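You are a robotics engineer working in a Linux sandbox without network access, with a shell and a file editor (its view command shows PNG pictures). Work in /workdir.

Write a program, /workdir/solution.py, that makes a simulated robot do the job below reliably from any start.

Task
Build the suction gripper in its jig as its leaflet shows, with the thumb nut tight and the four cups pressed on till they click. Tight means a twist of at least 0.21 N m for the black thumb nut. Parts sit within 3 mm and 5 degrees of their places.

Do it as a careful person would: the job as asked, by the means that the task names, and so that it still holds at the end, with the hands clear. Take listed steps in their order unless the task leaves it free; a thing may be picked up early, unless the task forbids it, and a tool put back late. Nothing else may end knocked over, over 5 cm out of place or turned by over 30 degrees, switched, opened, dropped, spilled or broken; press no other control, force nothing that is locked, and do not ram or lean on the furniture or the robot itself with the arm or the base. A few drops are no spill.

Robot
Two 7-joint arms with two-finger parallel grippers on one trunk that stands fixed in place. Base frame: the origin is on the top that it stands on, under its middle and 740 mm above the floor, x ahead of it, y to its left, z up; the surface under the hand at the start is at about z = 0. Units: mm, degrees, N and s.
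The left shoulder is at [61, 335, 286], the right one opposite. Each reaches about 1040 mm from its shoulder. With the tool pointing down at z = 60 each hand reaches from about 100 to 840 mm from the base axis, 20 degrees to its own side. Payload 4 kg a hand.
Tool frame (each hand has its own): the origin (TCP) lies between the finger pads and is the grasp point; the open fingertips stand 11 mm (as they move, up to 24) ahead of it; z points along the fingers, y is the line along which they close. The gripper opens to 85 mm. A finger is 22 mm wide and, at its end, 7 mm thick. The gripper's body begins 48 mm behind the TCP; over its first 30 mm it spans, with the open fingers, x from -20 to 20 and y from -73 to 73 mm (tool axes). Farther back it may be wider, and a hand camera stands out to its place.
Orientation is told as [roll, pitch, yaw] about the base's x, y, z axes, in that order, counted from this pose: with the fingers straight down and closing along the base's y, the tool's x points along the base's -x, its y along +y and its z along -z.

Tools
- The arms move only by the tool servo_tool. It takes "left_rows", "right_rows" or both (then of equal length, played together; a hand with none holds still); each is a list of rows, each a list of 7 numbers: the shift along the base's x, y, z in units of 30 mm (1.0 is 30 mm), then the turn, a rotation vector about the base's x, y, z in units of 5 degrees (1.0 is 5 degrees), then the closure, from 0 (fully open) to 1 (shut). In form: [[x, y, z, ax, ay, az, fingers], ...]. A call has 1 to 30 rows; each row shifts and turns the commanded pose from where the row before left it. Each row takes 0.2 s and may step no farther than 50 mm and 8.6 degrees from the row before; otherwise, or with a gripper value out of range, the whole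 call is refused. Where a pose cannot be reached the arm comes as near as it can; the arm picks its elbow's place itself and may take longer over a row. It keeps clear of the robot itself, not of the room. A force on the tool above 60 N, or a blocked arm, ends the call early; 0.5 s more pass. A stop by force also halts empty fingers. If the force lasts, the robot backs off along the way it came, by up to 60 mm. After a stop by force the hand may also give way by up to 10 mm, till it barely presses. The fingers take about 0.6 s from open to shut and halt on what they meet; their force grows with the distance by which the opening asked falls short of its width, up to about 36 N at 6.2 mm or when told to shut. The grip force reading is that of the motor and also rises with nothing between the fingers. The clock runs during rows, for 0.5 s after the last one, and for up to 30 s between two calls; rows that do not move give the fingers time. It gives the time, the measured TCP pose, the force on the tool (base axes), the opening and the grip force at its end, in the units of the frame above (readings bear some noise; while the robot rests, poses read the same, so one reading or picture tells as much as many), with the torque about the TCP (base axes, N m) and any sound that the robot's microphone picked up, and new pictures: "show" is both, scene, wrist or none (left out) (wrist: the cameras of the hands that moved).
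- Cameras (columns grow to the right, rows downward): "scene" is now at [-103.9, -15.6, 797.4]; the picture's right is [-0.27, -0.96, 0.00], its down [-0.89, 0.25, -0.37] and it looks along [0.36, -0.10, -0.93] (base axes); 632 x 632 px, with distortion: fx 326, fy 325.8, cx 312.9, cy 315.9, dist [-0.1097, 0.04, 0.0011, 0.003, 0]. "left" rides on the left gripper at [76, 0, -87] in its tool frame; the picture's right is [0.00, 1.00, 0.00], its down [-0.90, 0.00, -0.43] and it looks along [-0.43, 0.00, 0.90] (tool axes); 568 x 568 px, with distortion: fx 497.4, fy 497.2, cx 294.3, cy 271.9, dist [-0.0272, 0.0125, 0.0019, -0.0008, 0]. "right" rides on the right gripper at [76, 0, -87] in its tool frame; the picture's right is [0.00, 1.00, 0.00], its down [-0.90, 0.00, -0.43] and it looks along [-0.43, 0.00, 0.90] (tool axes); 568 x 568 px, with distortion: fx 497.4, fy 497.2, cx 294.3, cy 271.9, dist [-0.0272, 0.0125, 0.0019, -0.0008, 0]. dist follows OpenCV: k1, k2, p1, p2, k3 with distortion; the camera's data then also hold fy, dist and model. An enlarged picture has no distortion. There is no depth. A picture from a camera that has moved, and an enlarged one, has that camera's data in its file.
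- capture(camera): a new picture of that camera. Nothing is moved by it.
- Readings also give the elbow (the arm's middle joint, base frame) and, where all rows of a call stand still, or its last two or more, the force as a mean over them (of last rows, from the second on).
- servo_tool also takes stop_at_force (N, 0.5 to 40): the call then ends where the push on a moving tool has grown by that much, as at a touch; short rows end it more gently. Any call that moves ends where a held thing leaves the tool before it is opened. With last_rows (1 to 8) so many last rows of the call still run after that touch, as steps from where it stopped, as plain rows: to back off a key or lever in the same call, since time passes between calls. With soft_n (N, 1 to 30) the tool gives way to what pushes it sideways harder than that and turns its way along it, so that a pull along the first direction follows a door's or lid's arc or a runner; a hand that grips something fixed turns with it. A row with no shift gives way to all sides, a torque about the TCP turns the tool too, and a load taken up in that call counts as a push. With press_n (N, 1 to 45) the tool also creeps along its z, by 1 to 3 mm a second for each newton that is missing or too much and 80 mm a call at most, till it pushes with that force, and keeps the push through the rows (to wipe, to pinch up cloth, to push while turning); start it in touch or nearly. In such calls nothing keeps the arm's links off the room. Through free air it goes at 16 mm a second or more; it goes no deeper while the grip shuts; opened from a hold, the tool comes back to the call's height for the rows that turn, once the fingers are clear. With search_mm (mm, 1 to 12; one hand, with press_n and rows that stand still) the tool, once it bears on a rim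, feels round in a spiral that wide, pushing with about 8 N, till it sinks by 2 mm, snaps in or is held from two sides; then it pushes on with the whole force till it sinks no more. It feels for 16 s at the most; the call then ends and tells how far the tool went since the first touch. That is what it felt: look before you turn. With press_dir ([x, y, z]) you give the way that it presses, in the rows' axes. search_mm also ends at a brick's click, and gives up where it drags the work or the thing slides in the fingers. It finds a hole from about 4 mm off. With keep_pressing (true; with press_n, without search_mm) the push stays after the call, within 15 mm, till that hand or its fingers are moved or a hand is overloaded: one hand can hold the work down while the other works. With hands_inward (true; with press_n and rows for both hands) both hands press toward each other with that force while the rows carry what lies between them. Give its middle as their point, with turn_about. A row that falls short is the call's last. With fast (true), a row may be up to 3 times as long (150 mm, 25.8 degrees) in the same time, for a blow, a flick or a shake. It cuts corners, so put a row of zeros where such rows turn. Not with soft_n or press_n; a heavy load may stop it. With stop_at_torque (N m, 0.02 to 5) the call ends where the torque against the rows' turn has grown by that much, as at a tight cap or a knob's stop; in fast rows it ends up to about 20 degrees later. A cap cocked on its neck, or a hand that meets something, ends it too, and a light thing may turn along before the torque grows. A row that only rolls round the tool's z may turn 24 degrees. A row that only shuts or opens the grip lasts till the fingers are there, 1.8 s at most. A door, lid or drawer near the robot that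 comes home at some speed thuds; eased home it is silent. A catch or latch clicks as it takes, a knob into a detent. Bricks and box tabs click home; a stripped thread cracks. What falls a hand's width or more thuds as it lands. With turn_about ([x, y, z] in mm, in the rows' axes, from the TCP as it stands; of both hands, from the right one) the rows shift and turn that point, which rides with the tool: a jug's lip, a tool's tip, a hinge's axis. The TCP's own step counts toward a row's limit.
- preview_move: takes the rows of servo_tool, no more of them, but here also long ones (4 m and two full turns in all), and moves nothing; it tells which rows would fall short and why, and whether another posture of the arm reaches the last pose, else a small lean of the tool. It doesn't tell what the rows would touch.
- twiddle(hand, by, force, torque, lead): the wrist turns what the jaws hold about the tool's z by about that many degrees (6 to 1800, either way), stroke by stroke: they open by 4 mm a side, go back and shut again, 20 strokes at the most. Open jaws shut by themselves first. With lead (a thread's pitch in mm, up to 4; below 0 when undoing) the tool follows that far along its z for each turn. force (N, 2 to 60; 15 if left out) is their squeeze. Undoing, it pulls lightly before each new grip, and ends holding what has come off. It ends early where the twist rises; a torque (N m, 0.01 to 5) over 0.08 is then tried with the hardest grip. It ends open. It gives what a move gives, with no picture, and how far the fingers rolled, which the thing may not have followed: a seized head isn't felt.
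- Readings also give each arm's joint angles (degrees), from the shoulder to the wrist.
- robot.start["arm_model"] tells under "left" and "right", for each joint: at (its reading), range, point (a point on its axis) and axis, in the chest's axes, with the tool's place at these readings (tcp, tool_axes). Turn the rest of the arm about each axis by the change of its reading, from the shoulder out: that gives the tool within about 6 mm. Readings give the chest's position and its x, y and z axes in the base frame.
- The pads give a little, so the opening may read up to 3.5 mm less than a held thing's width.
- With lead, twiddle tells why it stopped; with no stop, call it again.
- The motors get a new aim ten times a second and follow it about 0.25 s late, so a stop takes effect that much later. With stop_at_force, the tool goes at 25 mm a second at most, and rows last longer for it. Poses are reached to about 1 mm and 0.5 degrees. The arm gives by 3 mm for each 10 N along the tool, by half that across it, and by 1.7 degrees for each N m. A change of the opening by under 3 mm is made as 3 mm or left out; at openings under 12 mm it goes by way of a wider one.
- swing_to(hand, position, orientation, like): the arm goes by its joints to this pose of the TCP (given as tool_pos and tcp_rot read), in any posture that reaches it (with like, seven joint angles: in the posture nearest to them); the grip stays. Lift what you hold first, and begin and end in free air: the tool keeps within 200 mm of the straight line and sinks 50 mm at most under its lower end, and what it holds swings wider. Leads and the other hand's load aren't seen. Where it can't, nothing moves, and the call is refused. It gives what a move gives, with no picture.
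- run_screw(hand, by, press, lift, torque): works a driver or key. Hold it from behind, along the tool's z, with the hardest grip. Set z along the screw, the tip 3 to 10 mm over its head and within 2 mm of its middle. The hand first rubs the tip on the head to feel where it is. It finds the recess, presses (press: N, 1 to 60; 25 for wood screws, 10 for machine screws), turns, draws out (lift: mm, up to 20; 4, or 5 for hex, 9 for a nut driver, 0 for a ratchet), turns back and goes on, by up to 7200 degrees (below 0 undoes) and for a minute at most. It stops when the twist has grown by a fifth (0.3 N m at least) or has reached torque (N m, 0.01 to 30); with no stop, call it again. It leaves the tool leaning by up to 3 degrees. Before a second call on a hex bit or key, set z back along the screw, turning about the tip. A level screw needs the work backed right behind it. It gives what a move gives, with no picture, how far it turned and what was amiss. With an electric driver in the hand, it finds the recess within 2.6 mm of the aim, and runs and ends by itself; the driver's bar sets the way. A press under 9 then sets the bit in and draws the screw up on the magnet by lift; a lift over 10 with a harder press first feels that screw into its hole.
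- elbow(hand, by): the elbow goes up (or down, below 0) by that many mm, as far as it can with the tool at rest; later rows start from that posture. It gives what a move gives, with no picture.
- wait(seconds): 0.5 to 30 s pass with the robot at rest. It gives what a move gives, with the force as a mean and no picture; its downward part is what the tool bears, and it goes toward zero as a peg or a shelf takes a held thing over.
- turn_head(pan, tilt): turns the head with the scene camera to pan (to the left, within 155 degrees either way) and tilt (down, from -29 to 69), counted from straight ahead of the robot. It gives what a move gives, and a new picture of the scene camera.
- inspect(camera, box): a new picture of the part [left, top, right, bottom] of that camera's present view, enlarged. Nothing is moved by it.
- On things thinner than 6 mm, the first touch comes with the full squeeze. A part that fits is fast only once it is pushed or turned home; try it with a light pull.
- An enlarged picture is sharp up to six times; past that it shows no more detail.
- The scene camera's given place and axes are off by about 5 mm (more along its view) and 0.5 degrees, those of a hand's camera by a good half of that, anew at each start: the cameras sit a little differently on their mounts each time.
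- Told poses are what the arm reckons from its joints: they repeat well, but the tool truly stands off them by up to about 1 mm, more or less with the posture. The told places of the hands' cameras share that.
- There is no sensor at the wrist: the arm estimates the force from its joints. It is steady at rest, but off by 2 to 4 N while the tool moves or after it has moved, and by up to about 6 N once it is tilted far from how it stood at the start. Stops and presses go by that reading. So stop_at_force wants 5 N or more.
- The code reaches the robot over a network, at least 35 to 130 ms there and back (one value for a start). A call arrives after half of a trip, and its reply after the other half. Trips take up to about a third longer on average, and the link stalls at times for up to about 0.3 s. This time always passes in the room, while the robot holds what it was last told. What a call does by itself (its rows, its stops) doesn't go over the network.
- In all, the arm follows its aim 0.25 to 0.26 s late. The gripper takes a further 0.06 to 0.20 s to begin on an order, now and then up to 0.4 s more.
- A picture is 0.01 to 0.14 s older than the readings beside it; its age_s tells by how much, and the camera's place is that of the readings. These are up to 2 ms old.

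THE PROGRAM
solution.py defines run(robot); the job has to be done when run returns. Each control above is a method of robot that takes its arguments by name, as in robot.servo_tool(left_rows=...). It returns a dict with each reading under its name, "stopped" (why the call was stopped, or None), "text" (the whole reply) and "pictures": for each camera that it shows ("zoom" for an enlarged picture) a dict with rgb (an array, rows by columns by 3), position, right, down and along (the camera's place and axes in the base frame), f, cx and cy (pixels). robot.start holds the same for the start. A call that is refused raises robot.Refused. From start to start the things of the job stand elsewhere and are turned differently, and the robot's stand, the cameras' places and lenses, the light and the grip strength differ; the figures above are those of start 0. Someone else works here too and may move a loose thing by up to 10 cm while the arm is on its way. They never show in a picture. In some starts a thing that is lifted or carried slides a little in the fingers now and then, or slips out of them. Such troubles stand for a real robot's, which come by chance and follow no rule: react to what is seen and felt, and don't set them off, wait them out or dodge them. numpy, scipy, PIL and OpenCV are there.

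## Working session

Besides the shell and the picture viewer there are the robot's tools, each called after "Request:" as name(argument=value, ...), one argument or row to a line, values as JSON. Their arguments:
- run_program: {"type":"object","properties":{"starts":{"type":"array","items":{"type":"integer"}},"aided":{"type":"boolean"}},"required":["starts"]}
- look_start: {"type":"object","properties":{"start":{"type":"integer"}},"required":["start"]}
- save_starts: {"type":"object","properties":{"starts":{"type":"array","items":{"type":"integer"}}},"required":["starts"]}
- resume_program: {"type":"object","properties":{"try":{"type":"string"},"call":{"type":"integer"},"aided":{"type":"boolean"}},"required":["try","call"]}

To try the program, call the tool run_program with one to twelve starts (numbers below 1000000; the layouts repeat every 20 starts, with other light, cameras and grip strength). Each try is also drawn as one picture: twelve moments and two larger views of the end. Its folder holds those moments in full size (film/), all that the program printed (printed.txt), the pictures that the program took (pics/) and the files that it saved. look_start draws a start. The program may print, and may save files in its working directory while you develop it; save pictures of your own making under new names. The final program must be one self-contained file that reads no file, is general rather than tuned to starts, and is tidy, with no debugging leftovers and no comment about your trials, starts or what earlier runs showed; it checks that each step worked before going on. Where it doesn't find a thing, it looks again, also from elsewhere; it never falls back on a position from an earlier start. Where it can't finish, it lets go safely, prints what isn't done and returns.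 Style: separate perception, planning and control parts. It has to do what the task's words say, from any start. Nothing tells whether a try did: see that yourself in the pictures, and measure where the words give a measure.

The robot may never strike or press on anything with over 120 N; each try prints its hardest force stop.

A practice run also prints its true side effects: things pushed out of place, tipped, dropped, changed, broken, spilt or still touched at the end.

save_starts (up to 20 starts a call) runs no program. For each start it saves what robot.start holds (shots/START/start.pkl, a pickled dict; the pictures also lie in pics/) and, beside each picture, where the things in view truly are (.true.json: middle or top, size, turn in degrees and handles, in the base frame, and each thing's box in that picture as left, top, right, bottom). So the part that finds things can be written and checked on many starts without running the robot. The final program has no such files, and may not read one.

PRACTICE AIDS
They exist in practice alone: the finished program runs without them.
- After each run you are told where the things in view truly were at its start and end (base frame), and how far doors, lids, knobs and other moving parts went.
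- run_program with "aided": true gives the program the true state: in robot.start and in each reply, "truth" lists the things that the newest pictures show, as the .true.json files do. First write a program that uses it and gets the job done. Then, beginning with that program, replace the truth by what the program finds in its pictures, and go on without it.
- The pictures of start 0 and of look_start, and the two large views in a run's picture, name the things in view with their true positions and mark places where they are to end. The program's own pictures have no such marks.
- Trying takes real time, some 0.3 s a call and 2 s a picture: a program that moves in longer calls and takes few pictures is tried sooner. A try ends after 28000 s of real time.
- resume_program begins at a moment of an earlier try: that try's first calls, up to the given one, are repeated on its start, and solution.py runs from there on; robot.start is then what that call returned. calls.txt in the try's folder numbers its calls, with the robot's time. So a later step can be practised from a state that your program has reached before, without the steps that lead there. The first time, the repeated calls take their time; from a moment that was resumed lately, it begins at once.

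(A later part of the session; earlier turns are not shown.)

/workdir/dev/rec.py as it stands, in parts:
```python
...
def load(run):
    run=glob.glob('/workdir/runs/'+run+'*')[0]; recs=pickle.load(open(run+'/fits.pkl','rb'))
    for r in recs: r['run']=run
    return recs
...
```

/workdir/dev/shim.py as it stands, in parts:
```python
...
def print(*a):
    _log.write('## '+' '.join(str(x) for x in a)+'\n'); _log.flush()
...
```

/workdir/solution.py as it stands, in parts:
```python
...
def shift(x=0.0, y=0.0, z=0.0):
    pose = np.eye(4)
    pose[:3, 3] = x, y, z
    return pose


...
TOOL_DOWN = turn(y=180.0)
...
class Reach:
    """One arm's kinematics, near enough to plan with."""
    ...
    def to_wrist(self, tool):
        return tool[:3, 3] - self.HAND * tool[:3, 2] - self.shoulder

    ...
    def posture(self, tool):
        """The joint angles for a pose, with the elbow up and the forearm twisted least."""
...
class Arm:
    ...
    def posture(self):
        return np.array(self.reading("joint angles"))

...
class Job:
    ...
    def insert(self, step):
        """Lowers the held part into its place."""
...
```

```bash
cd /workdir; ls runs/033_start41; grep -n 'hardest press' runs/033_start41/log.txt | cut -c1-600; sed -n 505,530p runs/033_start41/calls.txt | cut -c1-250
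```

```text
calls.txt
film
film.png
fits.pkl
log.txt
pics
printed.txt
solution.py
survey130.pkl
survey274.pkl
survey29.pkl
survey334.pkl
survey406.pkl
survey476.pkl
survey549.pkl
715:521 t986 servo_t n7 d[0.3, -0.2, -68.9] r  p[348.8, 204.6, 44.3] r[-2.1, -62.1, 162.1] F[0.0, 1.4, -2.2] w27.5 g24 j[-14, 32, -38, 99, -54] e323 T[0.04, 0.24, 0.31] STOP=None | the right forearm leant on something, up to 31 N / hardest press of base, trunk or arm so far: 31 N
717:522 t987 servo_t n13 d[0.0, 0.0, -44.3] r {'stop_at_force': 7.0} p[354.5, 211.7, 42.8] r[-5.6, -61.0, 165.4] F[-0.7, -0.3, -2.7] w27.5 g24 j[-14, 29, -38, 98, -53] e319 T[0.17, 0.15, 0.12] STOP=stopped in row 7 (right hand): the arm was blocked (forearm on something outside); the commanded pose is now the measured one | the right forearm leant on something, up to 71 N / hardest press of base, trunk or arm so far: 70 N / stops so far: 1
718:523 t989 servo_t n3 d[0.0, 0.0, 0.0] r  p[354.2, 211.1, 42.6] r[-5.7, -61.0, 165.5] F[-0.3, -0.1, -3.1] w37.7 g0 j[-14, 30, -38, 98, -53] e320 T[0.16, 0.29, 0.16] STOP=None | the right forearm leant on something, up to 7 N / hardest press of base, trunk or arm so far: 70 N / stops so far: 1
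719:524 t991 servo_t n8 d[0.0, 0.0, 77.2] r  p[354.6, 210.6, 119.5] r[-5.4, -61.1, 165.2] F[0.6, 1.5, -3.2] w37.7 g0 j[-15, 33, -38, 101, -57] e373 T[0.18, 0.5, 0.13] STOP=None | the right forearm leant on something, up to 5 N / hardest press of base, trunk or arm so far: 70 N / stops so far: 1
720:525 t992 servo_t n1 d[0.0, 0.0, 0.0] r  p[354.6, 210.5, 119.2] r[-5.3, -61.2, 165.1] F[0.7, 1.5, -3.2] w37.7 g0 j[-15, 33, -38, 101, -57] e373 T[0.18, 0.49, 0.13] STOP=None | hardest press of base, trunk or arm so far: 70 N / stops so far: 1
721:526 t993 swing_t r {'like': [-12, 50, -32, 93, -57]} p[349.7, 169.7, 146.2] r[1.1, -50.3, 159.1] F[-1.0, 2.3, -2.4] w37.7 g0 j[-12, 50, -32, 93, -57] e468 T[0.0, 0.34, 0.24] STOP=None | hardest press of base, trunk or arm so far: 70 N / stops so far: 1
722:527 t995 swing_t r {'like': [-10, 64, -26, 85, -57]} p[343.9, 126.9, 168.1] r[2.0, -38.4, 158.4] F[0.1, 0.1, -2.3] w37.7 g0 j[-9, 64, -26, 85, -56] e546 T[0.26, 0.43, 0.03] STOP=None | hardest press of base, trunk or arm so far: 70 N / stops so far: 1
723:528 t996 swing_t r {'like': [-7, 76, -19, 77, -57]} p[338.4, 83.7, 183.8] r[1.0, -27.2, 160.1] F[-0.7, -0.1, -0.8] w37.7 g0 j[-6, 76, -20, 77, -56] e602 T[0.11, 0.05, 0.0] STOP=None | hardest press of base, trunk or arm so far: 70 N / stops so far: 1
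724:529 t997 swing_t r {'like': [-5, 87, -13, 70, -57]} p[333.0, 40.0, 191.9] r[0.2, -16.5, 162.6] F[-1.1, -0.2, -1.1] w37.7 g0 j[-4, 87, -14, 69, -56] e643 T[0.25, 0.08, -0.04] STOP=None | hardest press of base, trunk or arm so far: 70 N / stops so far: 1
725:530 t999 swing_t r {'like': [-2, 97, -6, 62, -57]} p[328.1, -3.1, 192.9] r[0.1, -7.7, 166.0] F[-0.2, -0.6, -0.5] w37.7 g0 j[-2, 97, -7, 62, -57] e668 T[0.1, 0.17, -0.07] STOP=None | hardest press of base, trunk or arm so far: 70 N / stops so far: 1
726:531 t1000 swing_t r {'like': [0, 108, 0, 54, -57]} p[322.1, -46.5, 189.9] r[0.0, 0.0, 170.1] F[-1.5, 0.2, -0.8] w37.7 g0 j[-1, 108, 0, 54, -57] e685 T[0.09, -0.11, -0.04] STOP=None | hardest press of base, trunk or arm so far: 70 N / stops so far: 1
729:533 t1001 servo_t n3 d[0.0, 0.1, 0.1] r  p[322.2, -46.4, 189.9] r[0.1, -0.1, 170.1] F[-1.5, 0.3, -0.8] w37.7 g0 j[-1, 108, 0, 54, -57] e685 T[0.09, -0.1, -0.03] STOP=None | hardest press of base, trunk or arm so far: 70 N / stops so far: 1
730:534 t1006 servo_t n17 d[7.9, -533.8, 180.5] r  p[329.7, -580.5, 369.9] r[0.1, 0.2, -90.1] F[0.4, -0.7, -1.8] w37.7 g0 j[90, 88, 26, 92, 105] e668 T[0.16, 0.09, -0.01] STOP=None | hardest press of base, trunk or arm so far: 70 N / stops so far: 1
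731:535 t1012 swing_t r {'like': [0, 87, 0, 86, 133]} p[329.7, -580.3, 370.7] r[0.0, 0.2, -89.9] F[-1.2, -0.6, -0.6] w37.7 g0 j[2, 87, 0, 86, 134] e703 T[0.22, -0.12, 0.04] STOP=None | hardest press of base, trunk or arm so far: 70 N / stops so far: 1
735:539 t1018 servo_t n17 d[-7.6, 533.9, -180.7] r  p[322.2, -46.1, 190.2] r[0.2, -0.1, -8.0] F[0.1, -0.3, 0.3] w37.7 g0 j[-42, 107, 19, 56, 106] e672 T[0.13, -0.12, -0.01] STOP=None | hardest press of base, trunk or arm so far: 70 N / stops so far: 1
736:540 t1024 servo_t n30 d[54.3, 273.3, -33.1] r  p[377.1, 227.0, 158.5] r[-0.1, -0.1, 139.9] F[-1.9, 0.0, -1.3] w85.3 g0 j[14, 51, -12, 77, -94] e539 T[0.1, -0.24, 0.02] STOP=None | hardest press of base, trunk or arm so far: 70 N / stops so far: 1
737:541 t1025 servo_t n1 d[0.0, 0.0, 0.0] r  p[377.1, 226.9, 158.5] r[-0.1, -0.1, 139.9] F[-1.8, 0.0, -1.4] w85.3 g0 j[14, 51, -12, 77, -94] e539 T[0.1, -0.23, 0.02] STOP=None | hardest press of base, trunk or arm so far: 70 N / stops so far: 1
740:543 t1032 servo_t n19 d[-0.2, 0.0, -0.5] r  p[377.7, 226.3, 158.6] r[0.0, -0.3, -100.2] F[0.6, -0.7, -1.5] w85.3 g0 j[-11, 50, 9, 78, 15] e536 T[0.24, -0.04, 0.15] STOP=None | hardest press of base, trunk or arm so far: 70 N / stops so far: 1
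742:545 t1033 servo_t n1 d[0.0, 0.0, 0.0] r  p[377.7, 226.3, 158.8] r[0.0, -0.3, -100.2] F[0.6, -0.7, -1.4] w85.3 g0 j[-11, 50, 9, 78, 15] e536 T[0.25, -0.04, 0.14] STOP=None | hardest press of base, trunk or arm so far: 70 N / stops so far: 1
743:546 t1035 swing_t r {'like': [-7, 53, 11, 76, 38]} p[364.0, 231.4, 180.5] r[5.3, -2.2, -73.4] F[-0.1, -0.5, -0.9] w85.3 g0 j[-8, 53, 12, 76, 38] e557 T[0.1, -0.14, -0.01] STOP=None | hardest press of base, trunk or arm so far: 70 N / stops so far: 1
744:547 t1037 swing_t r {'like': [-4, 54, 14, 75, 61]} p[352.3, 236.1, 179.1] r[6.0, -8.8, -47.2] F[0.0, -0.6, 0.4] w85.3 g0 j[-5, 54, 15, 75, 61] e558 T[0.15, -0.06, -0.02] STOP=None | hardest press of base, trunk or arm so far: 70 N / stops so far: 1
745:548 t1039 swing_t r {'like': [0, 55, 16, 74, 84]} p[340.0, 240.3, 151.9] r[0.3, -15.1, -20.1] F[0.2, -1.0, 0.0] w85.3 g0 j[-3, 56, 18, 73, 83] e546 T[0.2, -0.04, -0.08] STOP=None | hardest press of base, trunk or arm so far: 70 N / stops so far: 1
750:550 t1046 servo_t n1 d[0.0, 0.0, 0.0] r  p[340.2, 240.1, 151.7] r[-0.2, -15.3, -20.0] F[-0.1, -1.2, -0.5] w46.2 g0 j[-3, 55, 18, 74, 83] e543 T[0.17, -0.01, 0.06] STOP=None | hardest press of base, trunk or arm so far: 70 N / stops so far: 1
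751:551 t1048 swing_t r {'like': [-2, 56, 14, 73, 60]} p[348.9, 237.7, 164.6] r[6.5, -9.6, -47.3] F[0.0, -0.3, -0.5] w46.2 g0 j[-3, 56, 14, 73, 60] e555 T[0.0, -0.07, -0.04] STOP=None | hardest press of base, trunk or arm so far: 70 N / stops so far: 1
752:552 t1050 swing_t r {'like': [-1, 56, 9, 72, 38]} p[358.1, 234.5, 165.0] r[7.1, -3.2, -73.7] F[-0.3, -1.0, 0.2] w46.2 g0 j[-1, 56, 9, 72, 38] e556 T[0.17, -0.11, 0.09] STOP=None | hardest press of base, trunk or arm so far: 70 N / stops so far: 1
753:553 t1052 swing_t r {'like': [-1, 55, 5, 72, 15]} p[366.1, 231.2, 148.0] r[4.0, 0.3, -100.0] F[-0.5, 0.0, -0.2] w46.2 g0 j[0, 55, 4, 72, 16] e547 T[0.08, -0.04, 0.14] STOP=None | hardest press of base, trunk or arm so far: 70 N / stops so far: 1
754:554 t1054 swing_t r {'like': [0, 54, 0, 71, -7]} p[376.2, 227.7, 119.0] r[-0.1, -0.3, -126.8] F[-0.1, 0.6, -0.7] w46.2 g0 j[0, 54, 0, 72, -7] e528 T[0.0, -0.04, 0.18] STOP=None | hardest press of base, trunk or arm so far: 70 N / stops so far: 1
757:556 t1056 servo_t n7 d[-0.3, 0.1, -59.7] r  p[375.6, 227.3, 59.6] r[0.1, 0.5, -127.2] F[0.3, -1.3, -1.5] w46.2 g0 j[0, 58, 0, 63, -8] e509 T[0.19, 0.04, 0.07] STOP=None | hardest press of base, trunk or arm so far: 70 N / stops so far: 1
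760:558 t1057 servo_t n3 d[0.5, 0.8, -2.2] r  p[375.7, 228.6, 57.6] r[0.0, 0.0, -127.2] F[0.7, -0.4, -0.4] w46.2 g0 j[0, 58, 0, 64, -8] e505 T[0.16, -0.09, 0.08] STOP=None | hardest press of base, trunk or arm so far: 70 N / stops so far: 1
761:559 t1060 servo_t n9 d[0.0, 0.0, -28.0] r {'stop_at_force': 7.0} p[375.9, 228.0, 29.4] r[0.0, 0.0, -127.2] F[-0.6, 0.2, -0.4] w46.2 g0 j[0, 58, 0, 61, -8] e492 T[0.02, -0.19, 0.21] STOP=None | hardest press of base, trunk or arm so far: 70 N / stops so far: 1
762:560 t1061 servo_t n3 d[0.0, 0.0, 0.0] r  p[376.0, 228.0, 29.6] r[0.0, 0.0, -127.2] F[-0.6, 0.2, -0.5] w27.2 g23 j[0, 58, 0, 61, -8] e492 T[0.01, -0.19, 0.21] STOP=None | hardest press of base, trunk or arm so far: 70 N / stops so far: 1
763:561 t1064 servo_t n8 d[0.0, 0.0, 86.5] r  p[376.0, 228.0, 116.4] r[0.0, 0.0, -127.2] F[0.0, -0.5, -0.9] w27.2 g25 j[0, 54, 0, 71, -8] e528 T[0.19, 0.07, 0.03] STOP=None | hardest press of base, trunk or arm so far: 70 N / stops so far: 1
766:563 t1066 servo_t n5 d[-95.6, -19.8, -0.8] r  p[280.2, 208.1, 114.7] r[0.0, -3.3, -119.9] F[0.3, 0.0, -1.4] w27.2 g24 j[-2, 67, 2, 67, -8] e562 T[0.02, 0.0, 0.08] STOP=None | hardest press of base, trunk or arm so far: 70 N / stops so far: 1
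769:565 t1067 servo_t n3 d[0.8, 0.5, 0.0] r  p[281.1, 208.9, 114.8] r[0.0, -3.3, -119.9] F[-0.7, -0.1, -1.2] w27.2 g24 j[-2, 67, 2, 67, -8] e562 T[0.11, -0.12, 0.06] STOP=None | hardest press of base, trunk or arm so far: 70 N / stops so far: 1
770:566 t1069 servo_t n7 d[0.0, -0.0, -72.9] r  p[281.2, 208.6, 41.5] r[0.1, -3.3, -120.0] F[0.1, -0.8, -0.7] w27.2 g24 j[-2, 70, 2, 58, -9] e530 T[0.19, -0.08, 0.16] STOP=None | hardest press of base, trunk or arm so far: 70 N / stops so far: 1
771:567 t1072 servo_t n13 d[0.0, 0.0, -22.0] r {'stop_at_force': 7.0} p[281.2, 208.7, 29.5] r[0.1, -3.3, -120.0] F[-0.6, -0.2, -0.5] w27.2 g24 j[-2, 71, 2, 57, -9] e524 T[0.04, 0.0, 0.07] STOP=stopped in row 10 (right hand): the force on the tool changed by as much as was asked; the commanded pose now lies on the row's line, as far along as the tool got | hardest press of base, trunk or arm so far: 70 N / stops so far: 1
772:568 t1073 servo_t n3 d[0.0, 0.0, 0.0] r  p[281.2, 208.7, 29.5] r[0.1, -3.3, -120.0] F[-0.6, -0.1, -0.6] w38.4 g0 j[-2, 71, 2, 57, -9] e524 T[0.03, -0.01, 0.07] STOP=None | hardest press of base, trunk or arm so far: 70 N / stops so far: 1
773:569 t1076 servo_t n9 d[0.0, 0.0, 90.5] r  p[280.6, 208.9, 120.0] r[0.0, -3.2, -119.9] F[-0.3, -0.7, -0.2] w38.4 g0 j[-3, 67, 2, 68, -9] e564 T[0.19, -0.1, -0.11] STOP=None | hardest press of base, trunk or arm so far: 70 N / stops so far: 1
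775:570 t1078 servo_t n1 d[0.0, 0.0, 0.0] r  p[280.6, 208.8, 119.8] r[0.0, -3.3, -119.9] F[-0.4, -0.7, -0.2] w46.2 g0 j[-3, 67, 2, 68, -9] e563 T[0.18, -0.11, -0.1] STOP=None | hardest press of base, trunk or arm so far: 70 N / stops so far: 1
776:571 t1079 swing_t r {'like': [-3, 79, 0, 54, -8]} p[280.4, 208.6, 128.1] r[-2.3, 5.1, -120.5] F[-0.3, 1.6, -1.8] w46.2 g0 j[-4, 78, 1, 54, -8] e597 T[-0.17, 0.01, -0.02] STOP=None | hardest press of base, trunk or arm so far: 70 N / stops so far: 1
777:572 t1081 swing_t r {'like': [-2, 89, -2, 40, -7]} p[279.9, 208.2, 136.6] r[-4.7, 13.6, -121.8] F[-0.6, 0.3, -0.5] w46.2 g0 j[-3, 89, -1, 40, -7] e622 T[0.03, -0.12, -0.01] STOP=None | hardest press of base, trunk or arm so far: 70 N / stops so far: 1
778:573 t1082 swing_t r {'like': [-2, 99, -4, 26, -6]} p[279.2, 207.3, 141.9] r[-6.2, 22.0, -123.3] F[-1.5, 0.9, -0.4] w46.2 g0 j[-4, 99, -1, 25, -8] e639 T[-0.05, -0.27, -0.09] STOP=None | hardest press of base, trunk or arm so far: 70 N / stops so far: 1
779:574 t1084 swing_t r {'like': [-1, 108, -6, 11, -5]} p[277.8, 205.6, 144.7] r[-7.9, 29.3, -124.9] F[-0.3, 0.8, 0.0] w46.2 g0 j[-3, 108, -4, 11, -5] e648 T[0.02, -0.11, -0.1] STOP=None | hardest press of base, trunk or arm so far: 70 N / stops so far: 1
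780:575 t1086 swing_t r {'like': [-1, 115, -8, -3, -4]} p[277.7, 204.4, 143.9] r[-8.9, 36.3, -126.4] F[-0.8, 1.1, -0.8] w46.2 g0 j[-2, 115, -5, -3, -6] e649 T[-0.04, -0.2, -0.07] STOP=None | hardest press of base, trunk or arm so far: 70 N / stops so far: 1
781:576 t1087 swing_t r {'like': [-1, 122, -9, -17, -3]} p[276.0, 202.9, 139.7] r[-8.8, 42.7, -127.3] F[-0.2, -0.1, 0.9] w46.2 g0 j[-1, 122, -10, -17, -2] e645 T[0.01, 0.02, 0.24] STOP=None | hardest press of base, trunk or arm so far: 70 N / stops so far: 1
782:577 t1088 swing_t r {'like': [0, 127, -11, -31, -2]} p[275.0, 200.8, 132.6] r[-7.6, 48.8, -126.4] F[0.0, 0.4, 0.6] w46.2 g0 j[-1, 127, -11, -31, -2] e632 T[-0.09, -0.06, 0.04] STOP=None | hardest press of base, trunk or arm so far: 70 N / stops so far: 1
783:578 t1090 swing_t r {'like': [0, 131, -13, -45, -1]} p[273.3, 197.9, 123.8] r[-5.2, 54.1, -124.5] F[0.0, 0.8, 0.4] w46.2 g0 j[0, 131, -12, -44, -1] e614 T[-0.06, -0.09, 0.01] STOP=None | hardest press of base, trunk or arm so far: 70 N / stops so far: 1
784:579 t1092 swing_t r {'like': [0, 134, -15, -59, 0]} p[272.0, 195.1, 113.8] r[-0.4, 59.9, -120.5] F[0.2, -0.8, 0.5] w46.2 g0 j[1, 134, -14, -59, -1] e583 T[0.11, -0.02, 0.18] STOP=None | hardest press of base, trunk or arm so far: 70 N / stops so far: 1
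787:581 t1094 servo_t n7 d[4.7, 3.5, -59.9] r  p[276.9, 199.2, 54.0] r[0.5, 60.2, -119.2] F[0.3, 0.6, -0.7] w46.2 g0 j[1, 132, -13, -68, -3] e519 T[0.09, -0.11, 0.12] STOP=None | hardest press of base, trunk or arm so far: 70 N / stops so far: 1
790:583 t1095 servo_t n3 d[-0.1, 0.1, -2.1] r  p[276.5, 199.3, 52.3] r[0.5, 60.2, -119.7] F[-0.8, 0.0, -0.5] w46.2 g0 j[1, 131, -14, -68, -3] e517 T[0.08, -0.17, 0.02] STOP=None | hardest press of base, trunk or arm so far: 70 N / stops so far: 1
791:584 t1098 servo_t n9 d[0.0, 0.0, -28.0] r {'stop_at_force': 7.0} p[277.0, 199.0, 23.9] r[0.5, 60.2, -119.7] F[-0.3, 0.6, 1.5] w46.2 g0 j[1, 130, -13, -71, -4] e486 T[-0.11, -0.09, 0.09] STOP=None | hardest press of base, trunk or arm so far: 70 N / stops so far: 1
792:585 t1099 servo_t n3 d[0.0, 0.0, 0.0] r  p[277.4, 198.9, 25.3] r[-0.2, 60.2, -120.4] F[1.2, -0.9, 3.1] w26.9 g24 j[1, 130, -13, -71, -4] e487 T[0.03, -0.2, 0.07] STOP=None | hardest press of base, trunk or arm so far: 70 N / stops so far: 1
793:586 t1102 servo_t n8 d[0.0, 0.0, 89.4] r  p[276.9, 199.1, 113.9] r[-0.5, 60.1, -120.7] F[-0.8, 0.5, -1.0] w26.9 g24 j[0, 133, -14, -58, 0] e582 T[-0.06, -0.24, -0.16] STOP=None | hardest press of base, trunk or arm so far: 70 N / stops so far: 1
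796:588 t1103 servo_t n1 d[0.0, 0.0, 0.0] r  p[276.9, 199.0, 113.5] r[-0.5, 60.0, -120.6] F[-0.9, 0.5, -1.1] w26.9 g23 j[0, 133, -14, -58, 0] e582 T[-0.06, -0.25, -0.16] STOP=None | hardest press of base, trunk or arm so far: 70 N / stops so far: 1
797:589 t1104 swing_t r {'like': [1, 132, -13, -44, -1]} p[266.6, 187.8, 122.5] r[-4.7, 53.0, -124.2] F[-0.6, 0.2, -1.2] w26.9 g24 j[-1, 132, -14, -44, 0] e618 T[0.09, -0.2, -0.1] STOP=None | hardest press of base, trunk or arm so far: 70 N / stops so far: 1
798:590 t1106 swing_t r {'like': [1, 130, -13, -30, -2]} p[256.1, 175.9, 129.4] r[-7.3, 46.4, -126.2] F[-0.4, 1.2, -0.2] w26.9 g24 j[0, 130, -12, -30, -2] e641 T[-0.07, -0.06, -0.16] STOP=None | hardest press of base, trunk or arm so far: 70 N / stops so far: 1
799:591 t1107 swing_t r {'like': [1, 127, -12, -16, -3]} p[245.6, 164.3, 136.1] r[-8.5, 39.3, -127.2] F[-0.4, 1.3, -0.3] w26.9 g24 j[0, 127, -13, -16, -2] e658 T[-0.01, -0.02, -0.12] STOP=None | hardest press of base, trunk or arm so far: 70 N / stops so far: 1
800:592 t1109 swing_t r {'like': [1, 123, -11, -1, -4]} p[234.6, 152.7, 140.3] r[-8.8, 32.2, -126.9] F[1.2, 1.1, 0.0] w26.9 g23 j[0, 123, -13, -2, -1] e667 T[-0.09, 0.08, 0.03] STOP=None | hardest press of base, trunk or arm so far: 70 N / stops so far: 1
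< truncated lines 74-161 >
...vo_t n6 d[48.3, 104.8, -16.2] l  p[369.0, 121.6, 123.4] r[0.1, -0.1, 150.0] F[-2.0, -0.1, 0.5] w50.3 g0 j[-7, 116, 4, 41, -8] e671 T[0.11, -0.24, -0.13] STOP=None | hardest press of base, trunk or arm so far: 70 N / stops so far: 1
932:697 t1515 servo_t n7 d[-3.5, -3.3, -60.0] l  p[365.0, 118.0, 63.0] r[0.1, -0.1, 150.0] F[-0.8, -0.2, 0.2] w50.3 g0 j[-6, 119, 6, 30, -10] e645 T[0.02, 0.14, 0.08] STOP=None | hardest press of base, trunk or arm so far: 70 N / stops so far: 1
935:699 t1516 servo_t n3 d[0.1, -0.1, -1.9] l  p[365.3, 118.0, 60.9] r[0.1, -0.1, 150.0] F[0.2, 0.1, 0.2] w50.3 g0 j[-6, 119, 6, 29, -10] e644 T[-0.04, 0.25, 0.05] STOP=None | hardest press of base, trunk or arm so far: 70 N / stops so far: 1
936:700 t1519 servo_t n9 d[0.0, 0.0, -28.0] l {'stop_at_force': 7.0} p[365.3, 117.6, 33.0] r[0.1, -0.1, 150.0] F[-1.0, 1.0, 1.6] w50.3 g0 j[-5, 120, 6, 25, -11] e628 T[-0.07, 0.1, 0.06] STOP=None | hardest press of base, trunk or arm so far: 70 N / stops so far: 1
937:701 t1520 servo_t n3 d[0.0, 0.0, 0.0] l  p[365.4, 117.2, 33.9] r[0.1, -0.1, 149.9] F[-1.9, 0.6, 4.3] w22.1 g24 j[-5, 120, 6, 25, -11] e629 T[-0.09, 0.18, 0.06] STOP=None | hardest press of base, trunk or arm so far: 70 N / stops so far: 1
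938:702 t1522 servo_t n8 d[0.0, 0.0, 88.7] l  p[364.9, 118.5, 122.1] r[0.1, -0.1, 150.0] F[1.2, 1.1, -0.7] w22.1 g24 j[-7, 116, 4, 40, -9] e671 T[-0.27, 0.28, -0.16] STOP=None | hardest press of base, trunk or arm so far: 70 N / stops so far: 1
941:704 t1526 servo_t n12 d[-43.3, -231.2, -0.1] l  p[322.2, -112.9, 121.4] r[-0.1, 0.1, 119.9] F[-1.9, -1.1, 0.5] w22.1 g24 j[-16, 87, 12, 55, -9] e611 T[-0.07, -0.04, 0.08] STOP=None | hardest press of base, trunk or arm so far: 70 N / stops so far: 1
944:706 t1528 servo_t n5 d[-0.1, -0.1, -25.9] l  p[321.2, -112.8, 95.5] r[-0.1, 0.0, 119.9] F[-0.3, 0.4, 2.0] w30.9 g24 j[-15, 89, 13, 51, -10] e601 T[-0.12, 0.14, 0.06] STOP=None | hardest press of base, trunk or arm so far: 70 N / stops so far: 1
947:708 t1530 servo_t n3 d[-0.3, -0.5, -0.0] l  p[321.3, -113.8, 95.8] r[-0.1, 0.0, 119.9] F[-0.7, 1.4, 2.7] w31.3 g24 j[-15, 89, 13, 51, -10] e601 T[-0.27, 0.09, 0.03] STOP=None | hardest press of base, trunk or arm so far: 70 N / stops so far: 1
949:709 t1532 servo_t n11 d[0.0, 0.0, -19.0] l {'stop_at_force': 7.0} p[320.7, -115.1, 85.5] r[0.2, 0.2, 119.8] F[-1.9, 0.2, -0.8] w31.3 g24 j[-15, 89, 13, 50, -10] e597 T[-0.12, 0.16, -0.17] STOP=stopped in row 10 (left hand): the force on the tool changed by as much as was asked; the commanded pose now lies on the row's line, as far along as the tool got | hardest press of base, trunk or arm so far: 70 N / stops so far: 1
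951:710 t1550 servo_t n5 d[0.0, 0.0, 0.0] l {'press_n': 15.0, 'press_dir': [0.0, 0.0, -1.0], 'search_mm': 2.5} p[321.2, -114.1, 79.7] r[0.3, -0.1, 118.9] F[-4.0, 0.7, 10.2] w31.3 g24 j[-15, 89, 13, 49, -9] e594 T[-0.14, 0.17, -0.01] STOP=None | the left tool went since the first touch: [0.2, 0.8, -0.7] / hardest press of base, trunk or arm so far: 70 N / stops so far: 1
953:711 t1554 servo_t n15 d[0.0, 0.0, -20.5] l {'stop_at_force': 25.0} p[322.6, -117.6, 69.1] r[-0.2, 0.9, 119.7] F[-4.2, 0.8, 28.2] w31.3 g23 j[-14, 90, 14, 47, -10] e590 T[0.05, 0.16, 0.19] STOP=None | heard: snap / hardest press of base, trunk or arm so far: 70 N / stops so far: 1
955:712 t1555 servo_t n3 d[0.0, 0.0, 9.9] l  p[322.3, -116.7, 69.3] r[-0.2, 0.8, 119.6] F[-1.9, -4.4, 11.0] w31.3 g24 j[-14, 90, 14, 47, -10] e590 T[-0.03, -0.01, 0.16] STOP=None | hardest press of base, trunk or arm so far: 70 N / stops so far: 1
956:713 t1556 servo_t n3 d[0.0, 0.0, 0.0] l  p[322.3, -116.7, 69.3] r[-0.3, 0.8, 119.6] F[-0.8, -0.2, 1.8] w42.5 g0 j[-14, 90, 14, 47, -10] e590 T[0.04, 0.0, 0.14] STOP=None | hardest press of base, trunk or arm so far: 70 N / stops so far: 1
957:714 t1558 servo_t n7 d[0.0, 0.0, 70.2] l  p[322.1, -112.7, 133.4] r[-0.1, 0.2, 119.6] F[-0.4, -0.7, -0.3] w42.5 g0 j[-16, 87, 12, 56, -9] e616 T[-0.01, 0.1, -0.03] STOP=None | hardest press of base, trunk or arm so far: 70 N / stops so far: 1
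959:715 t1561 servo_t n5 d[45.4, -68.0, -10.1] l  p[367.6, -181.0, 123.3] r[0.1, -0.5, 120.1] F[0.4, 1.2, 1.0] w50.3 g0 j[-15, 66, 12, 66, -7] e561 T[-0.25, 0.26, 0.02] STOP=None | hardest press of base, trunk or arm so far: 70 N / stops so far: 1
962:717 t1563 servo_t n7 d[-1.9, -2.4, -60.0] l  p[365.1, -183.5, 62.7] r[0.0, 0.0, 120.2] F[-0.2, -0.4, 1.2] w50.3 g0 j[-14, 70, 13, 58, -8] e538 T[0.1, 0.22, 0.07] STOP=None | hardest press of base, trunk or arm so far: 70 N / stops so far: 1
965:719 t1564 servo_t n3 d[0.3, 0.4, -1.8] l  p[366.2, -182.9, 61.7] r[0.1, 0.0, 120.2] F[-0.3, -0.2, 0.5] w50.3 g0 j[-14, 70, 13, 58, -8] e537 T[0.04, 0.08, -0.03] STOP=None | hardest press of base, trunk or arm so far: 70 N / stops so far: 1
966:720 t1567 servo_t n9 d[0.0, 0.0, -28.0] l {'stop_at_force': 7.0} p[365.6, -182.7, 33.2] r[0.0, 0.0, 120.2] F[-1.5, -0.1, 2.5] w50.3 g0 j[-13, 71, 14, 55, -8] e524 T[-0.01, 0.0, 0.08] STOP=None | hardest press of base, trunk or arm so far: 70 N / stops so far: 1
967:721 t1568 servo_t n3 d[0.0, 0.0, 0.0] l  p[365.3, -182.9, 34.1] r[0.1, 0.0, 120.2] F[-1.9, 0.3, 3.6] w22.1 g24 j[-13, 71, 14, 55, -8] e524 T[-0.01, 0.03, 0.07] STOP=None | hardest press of base, trunk or arm so far: 70 N / stops so far: 1
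968:722 t1571 servo_t n8 d[0.0, 0.0, 88.7] l  p[365.2, -183.0, 122.2] r[0.0, 0.0, 120.2] F[0.7, 0.1, 0.3] w22.1 g24 j[-14, 67, 12, 65, -7] e562 T[0.05, 0.17, -0.08] STOP=None | hardest press of base, trunk or arm so far: 70 N / stops so far: 1
971:724 t1574 servo_t n10 d[-94.1, 136.6, 0.0] l  p[271.6, -45.7, 122.2] r[0.0, 0.1, 135.3] F[-0.6, -0.1, 0.9] w22.1 g24 j[-12, 105, 8, 46, -24] e650 T[0.08, 0.11, 0.09] STOP=None | hardest press of base, trunk or arm so far: 70 N / stops so far: 1
974:726 t1576 servo_t n5 d[0.2, -0.2, -26.0] l  p[271.6, -46.8, 96.3] r[0.0, 0.1, 135.3] F[0.2, 1.4, -0.3] w30.9 g24 j[-12, 106, 9, 42, -24] e640 T[-0.25, 0.27, 0.08] STOP=None | hardest press of base, trunk or arm so far: 70 N / stops so far: 1
977:728 t1578 servo_t n3 d[-0.1, -0.5, -0.1] l  p[271.6, -46.8, 96.3] r[0.0, 0.1, 135.3] F[0.2, 1.4, -0.3] w31.3 g23 j[-12, 106, 9, 42, -24] e640 T[-0.27, 0.27, 0.08] STOP=None | hardest press of base, trunk or arm so far: 70 N / stops so far: 1
979:729 t1580 servo_t n11 d[0.0, 0.0, -19.0] l {'stop_at_force': 7.0} p[272.0, -47.3, 89.7] r[0.0, 0.0, 135.3] F[0.1, 0.4, 2.4] w31.3 g24 j[-11, 106, 10, 41, -25] e636 T[0.03, 0.26, 0.16] STOP=stopped in row 7 (left hand): the force on the tool changed by as much as was asked; the commanded pose now lies on the row's line, as far along as the tool got | hardest press of base, trunk or arm so far: 70 N / stops so far: 1
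981:730 t1585 servo_t n5 d[0.0, 0.0, 0.0] l {'press_n': 15.0, 'press_dir': [0.0, 0.0, -1.0], 'search_mm': 2.5} p[269.1, -48.4, 80.6] r[0.5, 0.9, 135.2] F[-0.9, 0.9, 3.6] w31.3 g24 j[-11, 108, 10, 38, -25] e635 T[-0.14, 0.14, 0.08] STOP=stopped in row 5 (left hand): it sank and bears again, or is held from two sides; the commanded pose is now the measured one | the left tool went since the first touch: [-2.9, -0.9, -8.7] / hardest press of base, trunk or arm so far: 70 N / stops so far: 1
983:731 t1589 servo_t n15 d[0.0, 0.0, -20.5] l {'stop_at_force': 25.0} p[270.8, -51.2, 72.3] r[0.6, 1.7, 135.2] F[-0.8, 1.7, 26.9] w31.3 g24 j[-11, 108, 10, 36, -26] e631 T[0.13, 0.21, 0.18] STOP=None | heard: snap / hardest press of base, trunk or arm so far: 70 N / stops so far: 1
985:732 t1590 servo_t n4 d[0.0, 0.0, 12.2] l  p[269.7, -49.2, 72.1] r[0.6, 1.2, 135.2] F[0.6, -3.0, 1.5] w31.3 g24 j[-11, 108, 10, 36, -25] e631 T[-0.06, 0.09, 0.12] STOP=None | hardest press of base, trunk or arm so far: 70 N / stops so far: 1
986:733 t1592 servo_t n3 d[0.0, 0.0, 0.0] l  p[269.4, -48.5, 71.8] r[0.4, 1.0, 135.2] F[-0.5, -0.7, 0.8] w42.5 g0 j[-11, 108, 10, 36, -25] e630 T[0.0, 0.06, 0.08] STOP=None | hardest press of base, trunk or arm so far: 70 N / stops so far: 1
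987:734 t1594 servo_t n7 d[0.0, 0.0, 69.5] l  p[269.6, -48.5, 141.0] r[0.4, 1.0, 135.2] F[0.4, -0.4, -1.5] w42.5 g0 j[-13, 104, 8, 48, -23] e658 T[-0.09, 0.28, -0.05] STOP=None | hardest press of base, trunk or arm so far: 70 N / stops so far: 1
989:735 t1596 servo_t n4 d[53.0, 2.0, 48.2] l  p[322.1, -46.5, 190.0] r[0.1, 0.1, 148.2] F[0.0, -2.0, 0.7] w42.5 g0 j[-9, 94, 5, 59, -28] e661 T[0.18, 0.12, 0.01] STOP=None | hardest press of base, trunk or arm so far: 70 N / stops so far: 1
990:736 t1600 servo_t n19 d[8.0, 626.3, 180.5] l  p[330.5, 579.1, 369.2] r[0.1, -0.1, 90.0] F[-0.7, -1.8, 0.2] w42.5 g0 j[32, 88, -4, 86, 138] e703 T[0.24, 0.07, 0.08] STOP=None | hardest press of base, trunk or arm so far: 70 N / stops so far: 1
991:737 t1603 swing_t l {'like': [0, 87, 0, 86, 133]} p[329.9, 580.0, 370.2] r[0.1, -0.1, 90.0] F[-0.3, -0.8, 0.5] w42.5 g0 j[1, 87, 0, 86, 133] e703 T[0.21, 0.14, 0.01] STOP=None | hardest press of base, trunk or arm so far: 70 N / stops so far: 1
992:738 t1607 servo_t n17 d[-8.2, 534.0, -180.1] r  p[322.4, -46.2, 190.2] r[-0.1, 0.1, -7.8] F[-1.4, 1.2, -2.1] w38.1 g0 j[-38, 107, 17, 56, 108] e674 T[-0.17, -0.43, -0.01] STOP=None | hardest press of base, trunk or arm so far: 70 N / stops so far: 1
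993:739 t1610 servo_t n15 d[56.5, -265.5, -66.8] r  p[378.1, -312.2, 124.1] r[0.1, 0.1, -104.8] F[0.2, 0.1, -1.4] w50.0 g0 j[-9, 125, 5, 37, 67] e685 T[0.04, 0.06, -0.04] STOP=None | hardest press of base, trunk or arm so far: 70 N / stops so far: 1
996:741 t1613 servo_t n7 d[2.8, -0.8, -60.3] r  p[381.2, -312.8, 63.4] r[0.1, 0.1, -104.7] F[-0.2, -0.5, -1.2] w50.0 g0 j[-7, 128, 8, 24, 64] e659 T[0.07, -0.04, 0.05] STOP=None | hardest press of base, trunk or arm so far: 70 N / stops so far: 1
999:743 t1614 servo_t n3 d[-0.5, -0.1, -2.0] r  p[380.5, -312.7, 61.5] r[0.1, 0.1, -104.7] F[-0.3, -0.9, -0.1] w50.0 g0 j[-7, 129, 8, 24, 64] e658 T[0.38, -0.05, 0.02] STOP=None | hardest press of base, trunk or arm so far: 70 N / stops so far: 1
1000:744 t1617 servo_t n9 d[0.0, 0.0, -28.0] r {'stop_at_force': 7.0} p[380.8, -312.6, 33.3] r[0.0, 0.0, -105.2] F[-0.3, 0.8, 0.1] w50.0 g0 j[-5, 130, 9, 18, 63] e641 T[-0.06, 0.07, 0.18] STOP=None | hardest press of base, trunk or arm so far: 70 N / stops so far: 1
1001:745 t1618 servo_t n3 d[0.0, 0.0, 0.0] r  p[381.1, -312.4, 33.7] r[0.2, 0.0, -105.2] F[-0.6, 0.7, 2.5] w22.1 g22 j[-5, 130, 9, 18, 63] e642 T[-0.11, 0.04, 0.18] STOP=None | hardest press of base, trunk or arm so far: 70 N / stops so far: 1
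1002:746 t1620 servo_t n8 d[0.0, 0.0, 88.4] r  p[380.6, -312.1, 121.2] r[0.1, 0.1, -105.2] F[-0.9, -0.5, -2.4] w22.1 g22 j[-10, 125, 6, 36, 66] e683 T[0.12, -0.12, -0.13] STOP=None | hardest press of base, trunk or arm so far: 70 N / stops so far: 1
1005:748 t1623 servo_t n10 d[-8.5, 266.4, 0.1] r  p[371.8, -46.1, 121.6] r[0.1, -0.1, -45.6] F[-0.1, -0.2, -1.0] w22.1 g22 j[-27, 106, 19, 47, 74] e646 T[0.03, -0.02, 0.0] STOP=None | hardest press of base, trunk or arm so far: 70 N / stops so far: 1
1008:750 t1626 servo_t n5 d[-0.2, 0.2, -25.9] r  p[371.9, -45.7, 96.2] r[0.0, -0.2, -45.1] F[1.0, 0.2, -0.9] w31.3 g24 j[-26, 108, 21, 43, 73] e635 T[0.03, 0.17, 0.03] STOP=None | hardest press of base, trunk or arm so far: 70 N / stops so far: 1
1011:752 t1628 servo_t n3 d[0.2, -0.5, 0.0] r  p[371.8, -45.7, 96.1] r[0.0, -0.2, -45.1] F[0.9, 0.2, -0.9] w31.3 g24 j[-26, 108, 21, 43, 73] e635 T[0.03, 0.17, 0.03] STOP=None | hardest press of base, trunk or arm so far: 70 N / stops so far: 1
1013:753 t1630 servo_t n11 d[0.0, 0.0, -19.0] r {'stop_at_force': 7.0} p[371.5, -46.0, 85.9] r[0.0, -0.2, -45.1] F[-1.4, 0.0, -1.2] w31.3 g24 j[-25, 108, 22, 41, 72] e631 T[-0.03, -0.24, 0.02] STOP=stopped in row 8 (right hand): the force on the tool changed by as much as was asked; the commanded pose now lies on the row's line, as far along as the tool got | hardest press of base, trunk or arm so far: 70 N / stops so far: 1
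1015:754 t1647 servo_t n5 d[0.0, 0.0, 0.0] r {'press_n': 15.0, 'press_dir': [0.0, 0.0, -1.0], 'search_mm': 2.5} p[372.7, -44.9, 81.1] r[-0.3, 0.1, -45.6] F[-8.3, -2.1, 7.4] w31.3 g24 j[-26, 108, 23, 41, 71] e627 T[-0.08, 0.12, 0.01] STOP=None | the right tool went since the first touch: [0.7, 0.7, -0.3] / hardest press of base, trunk or arm so far: 70 N / stops so far: 1
1017:755 t1651 servo_t n15 d[0.0, 0.0, -20.5] r {'stop_at_force': 25.0} p[372.7, -45.6, 72.6] r[0.1, -0.4, -45.4] F[-2.2, -0.7, 0.1] w31.3 g24 j[-25, 109, 24, 39, 70] e624 T[0.04, -0.23, 0.1] STOP=stopped in row 15 (right hand): the force on the tool changed by as much as was asked; the commanded pose now lies on the row's line, as far along as the tool got | heard: snap / hardest press of base, trunk or arm so far: 70 N / stops so far: 1
1019:756 t1652 servo_t n3 d[0.0, 0.0, 0.0] r  p[373.2, -45.3, 72.5] r[0.1, -0.4, -45.4] F[-0.2, 0.1, -0.6] w42.5 g0 j[-25, 109, 24, 39, 70] e624 T[0.13, -0.14, 0.04] STOP=None | hardest press of base, trunk or arm so far: 70 N / stops so far: 1
1020:757 t1654 servo_t n7 d[0.0, 0.0, 69.9] r  p[373.4, -45.3, 142.5] r[0.1, -0.4, -45.3] F[-1.2, -0.6, -1.0] w42.5 g0 j[-29, 104, 19, 50, 74] e652 T[0.19, -0.27, -0.1] STOP=None | hardest press of base, trunk or arm so far: 70 N / stops so far: 1
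1021:758 t1655 servo_t n3 d[0.0, 0.0, 0.0] r  p[373.3, -45.4, 142.4] r[0.1, -0.4, -45.3] F[-1.3, -0.5, -1.0] w42.5 g0 j[-29, 104, 19, 50, 74] e652 T[0.19, -0.27, -0.1] STOP=None | hardest press of base, trunk or arm so far: 70 N / stops so far: 1
1022:759 t1657 servo_t n4 d[-50.6, -1.5, 47.5] r  p[322.6, -47.6, 189.9] r[0.2, -0.3, -58.1] F[-0.2, -1.2, -1.9] w42.5 g0 j[-29, 107, 13, 55, 62] e680 T[0.28, -0.11, -0.16] STOP=None | hardest press of base, trunk or arm so far: 70 N / stops so far: 1
1023:760 t1658 servo_t n4 d[-0.2, 0.6, 0.0] r  p[322.6, -46.4, 190.3] r[0.1, -0.2, -70.7] F[-1.2, -0.8, -1.1] w42.5 g0 j[-26, 107, 11, 55, 51] e680 T[0.27, -0.12, 0.03] STOP=None | hardest press of base, trunk or arm so far: 70 N / stops so far: 1
1024:761 t1662 servo_t n17 d[7.8, -533.8, 180.4] r  p[329.9, -580.3, 369.4] r[0.3, -0.2, -90.2] F[-1.3, 0.8, -1.8] w42.5 g0 j[16, 88, -2, 85, 135] e703 T[-0.08, -0.12, -0.02] STOP=None | hardest press of base, trunk or arm so far: 70 N / stops so far: 1
505 962.1 s inspect
506 963.5 s servo_tool
507 965.9 s servo_tool
508 967.5 s servo_tool
509 969.7 s servo_tool
510 969.8 s inspect
511 971.6 s servo_tool
512 972.9 s servo_tool
513 973.7 s servo_tool
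514 975.0 s swing_to
515 976.3 s swing_to
516 977.6 s swing_to
517 979.1 s swing_to
518 980.6 s swing_to
519 980.7 s inspect
520 983.5 s servo_tool
521 985.5 s servo_tool
522 987.4 s servo_tool
523 988.7 s servo_tool
524 990.9 s servo_tool
525 991.7 s servo_tool
526 993.3 s swing_to
527 994.7 s swing_to
528 996.0 s swing_to
529 997.3 s swing_to
530 998.6 s swing_to
```

```bash
cd /workdir; sed -n 700,714p runs/033_start41/log.txt | cut -c1-200; ls runs/033_start41/pics | sed -n '1,400p' | grep -E '^5(1|2|3)' | head -20; cat > /tmp/g.py <<'E'
import sys; sys.path.insert(0,'/workdir')
from solution import *
p=shift(348.8,204.6,44.3); p[:3,:3]=Rotation.from_euler('xyz',[-2.1,-62.1,162.1],degrees=True).as_matrix(); p=p@TOOL_DOWN
print(p.round(2))
r=Reach((61,-335,286)); w=r.to_wrist(p)+r.shoulder; print('wrist',w, r.posture(p))
E
python3 /tmp/g.py; rm -rf __pycache__; python3 - <<'E'
import pickle
s=pickle.load(open('/workdir/shots/200/start.pkl','rb')); print(s['arm_model']['right']); print(s.keys())
E
```

```text
509 t970 servo_t n8 d[0.0, 0.0, 87.6] r  p[72.4, -16.2, 116.2] r[0.3, -19.9, 171.4] F[-0.1, 0.6, -2.4] w27.5 g23 j[-1, 127, -30, 40, -52] e676
510 t970 inspect right
## HELD thumb nut s0.30 moved[4.2, -0.0, 1.0] [0.0, 31.4, -0.0] tilt 31.4
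## thumb nut: the thumb nut isn't in the hand as it should be
511 t972 servo_t n3 d[0.0, 0.0, 0.0] r  p[72.4, -16.2, 116.2] r[0.2, -19.9, 171.4] F[-0.1, 0.6, -2.4] w27.5 g23 j[-1, 127, -30, 40, -52] e676
512 t973 servo_t n3 d[0.0, 0.0, 0.0] r  p[72.4, -16.2, 116.2] r[0.2, -19.9, 171.4] F[-0.1, 0.6, -2.4] w27.5 g24 j[-1, 127, -30, 40, -52] e676
513 t974 servo_t n1 d[0.0, 0.0, 0.0] r  p[72.4, -16.2, 116.2] r[0.2, -19.9, 171.4] F[-0.1, 0.6, -2.4] w27.5 g24 j[-1, 127, -30, 40, -52] e676
514 t975 swing_t r {'like': [0, 117, -28, 47, -55]} p[124.9, 29.5, 132.6] r[-0.8, -20.9, 167.2] F[-0.7, -0.1, -1.7] w27.5 g23 j[-1, 117, -28, 47, -55] e668
515 t976 swing_t r {'like': [0, 105, -26, 53, -58]} p[178.0, 73.6, 143.5] r[-1.2, -21.3, 164.0] F[-0.8, -0.4, -2.0] w27.5 g23 j[1, 105, -27, 53, -57] e653
516 t978 swing_t r {'like': [0, 92, -24, 60, -60]} p[230.8, 117.7, 143.8] r[-0.7, -21.4, 161.8] F[-1.5, 1.3, -1.6] w27.5 g24 j[0, 92, -24, 60, -60] e626
517 t979 swing_t r {'like': [0, 78, -22, 66, -63]} p[283.3, 161.2, 132.7] r[0.0, -21.2, 160.7] F[-0.7, -1.6, -2.0] w27.5 g24 j[0, 78, -22, 66, -63] e587
518 t981 swing_t r {'like': [0, 61, -20, 73, -66]} p[336.1, 204.5, 115.9] r[0.0, -20.1, 160.3] F[-0.5, 0.3, -2.0] w27.5 g24 j[1, 61, -21, 73, -65] e537
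519 t981 inspect right
## HELD thumb nut s0.53 moved[0.8, 0.1, 1.4] [-0.1, 42.9, 0.1] tilt 42.7
520 t984 servo_t n8 d[11.0, -3.9, -11.6] r  p[346.6, 201.0, 105.0] r[-0.3, -62.6, 159.8] F[1.2, -0.4, -3.6] w27.5 g24 j[-14, 37, -39, 99, -56] e374
510_zoom.json
510_zoom.png
515_zoom.json
515_zoom.png
521_zoom.json
521_zoom.png
526_zoom.json
526_zoom.png
532_zoom.json
532_zoom.png
534_zoom.json
534_zoom.png
539_zoom.json
539_zoom.png
[[ 4.500e-01 -3.400e-01 -8.300e-01  3.488e+02]
 [-1.400e-01 -9.400e-01  3.100e-01  2.046e+02]
 [-8.800e-01 -2.000e-02 -4.700e-01  4.430e+01]
 [ 0.000e+00  0.000e+00  0.000e+00  1.000e+00]]
wrist [605.42468879 109.79435185 189.02701263] [ 39.24878343  84.81597398  -0.          30.61169458 -51.09556244
 101.77639402 -51.55266272]
{'at': [115.18, -39.86, 75.76, 98.59, 38.49, 92.34, 138.32], 'range': [[-175.0, 175.0], [-126.0, 126.0], [-175.0, 175.0], [2.0, 145.0], [-175.0, 175.0], [-117.0, 117.0], [-175.0, 175.0]], 'point': [[60.0, -330.0, -128.3], [64.9, -327.7, 0.0], [128.0, -447.0, 161.5], [181.9, -565.4, 327.0], [334.2, -423.5, 339.5], [413.3, -353.1, 343.9], [413.3, -353.1, 176.4]], 'axis': [[0.0, 0.0, 1.0], [-0.905, -0.4255, 0.0], [-0.2727, 0.58, -0.7676], [-0.5391, 0.5687, 0.6212], [-0.7472, -0.6634, -0.0412], [-0.6639, 0.7478, -0.0008], [-0.0008, 0.0003, 1.0]], 'slides': [False, False, False, False, False, False, False], 'tcp': [413.4, -353.1, 34.4], 'tool_axes': [[-1.0, 0.0015, -0.0008], [0.0015, 1.0, -0.0003], [0.0008, -0.0003, -1.0]]}
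dict_keys(['stopped', 'text', 'time_s', 'left_tool_pos', 'left_tcp_rot', 'left_contact_force', 'left_torque', 'left_grip_width', 'left_grip_force', 'left_joint angles', 'left_elbow', 'right_tool_pos', 'right_tcp_rot', 'right_contact_force', 'right_torque', 'right_grip_width', 'right_grip_force', 'right_joint angles', 'right_elbow', 'chest position', 'chest axes', 'head pan, tilt', 'pictures', 'arm_model'])
```

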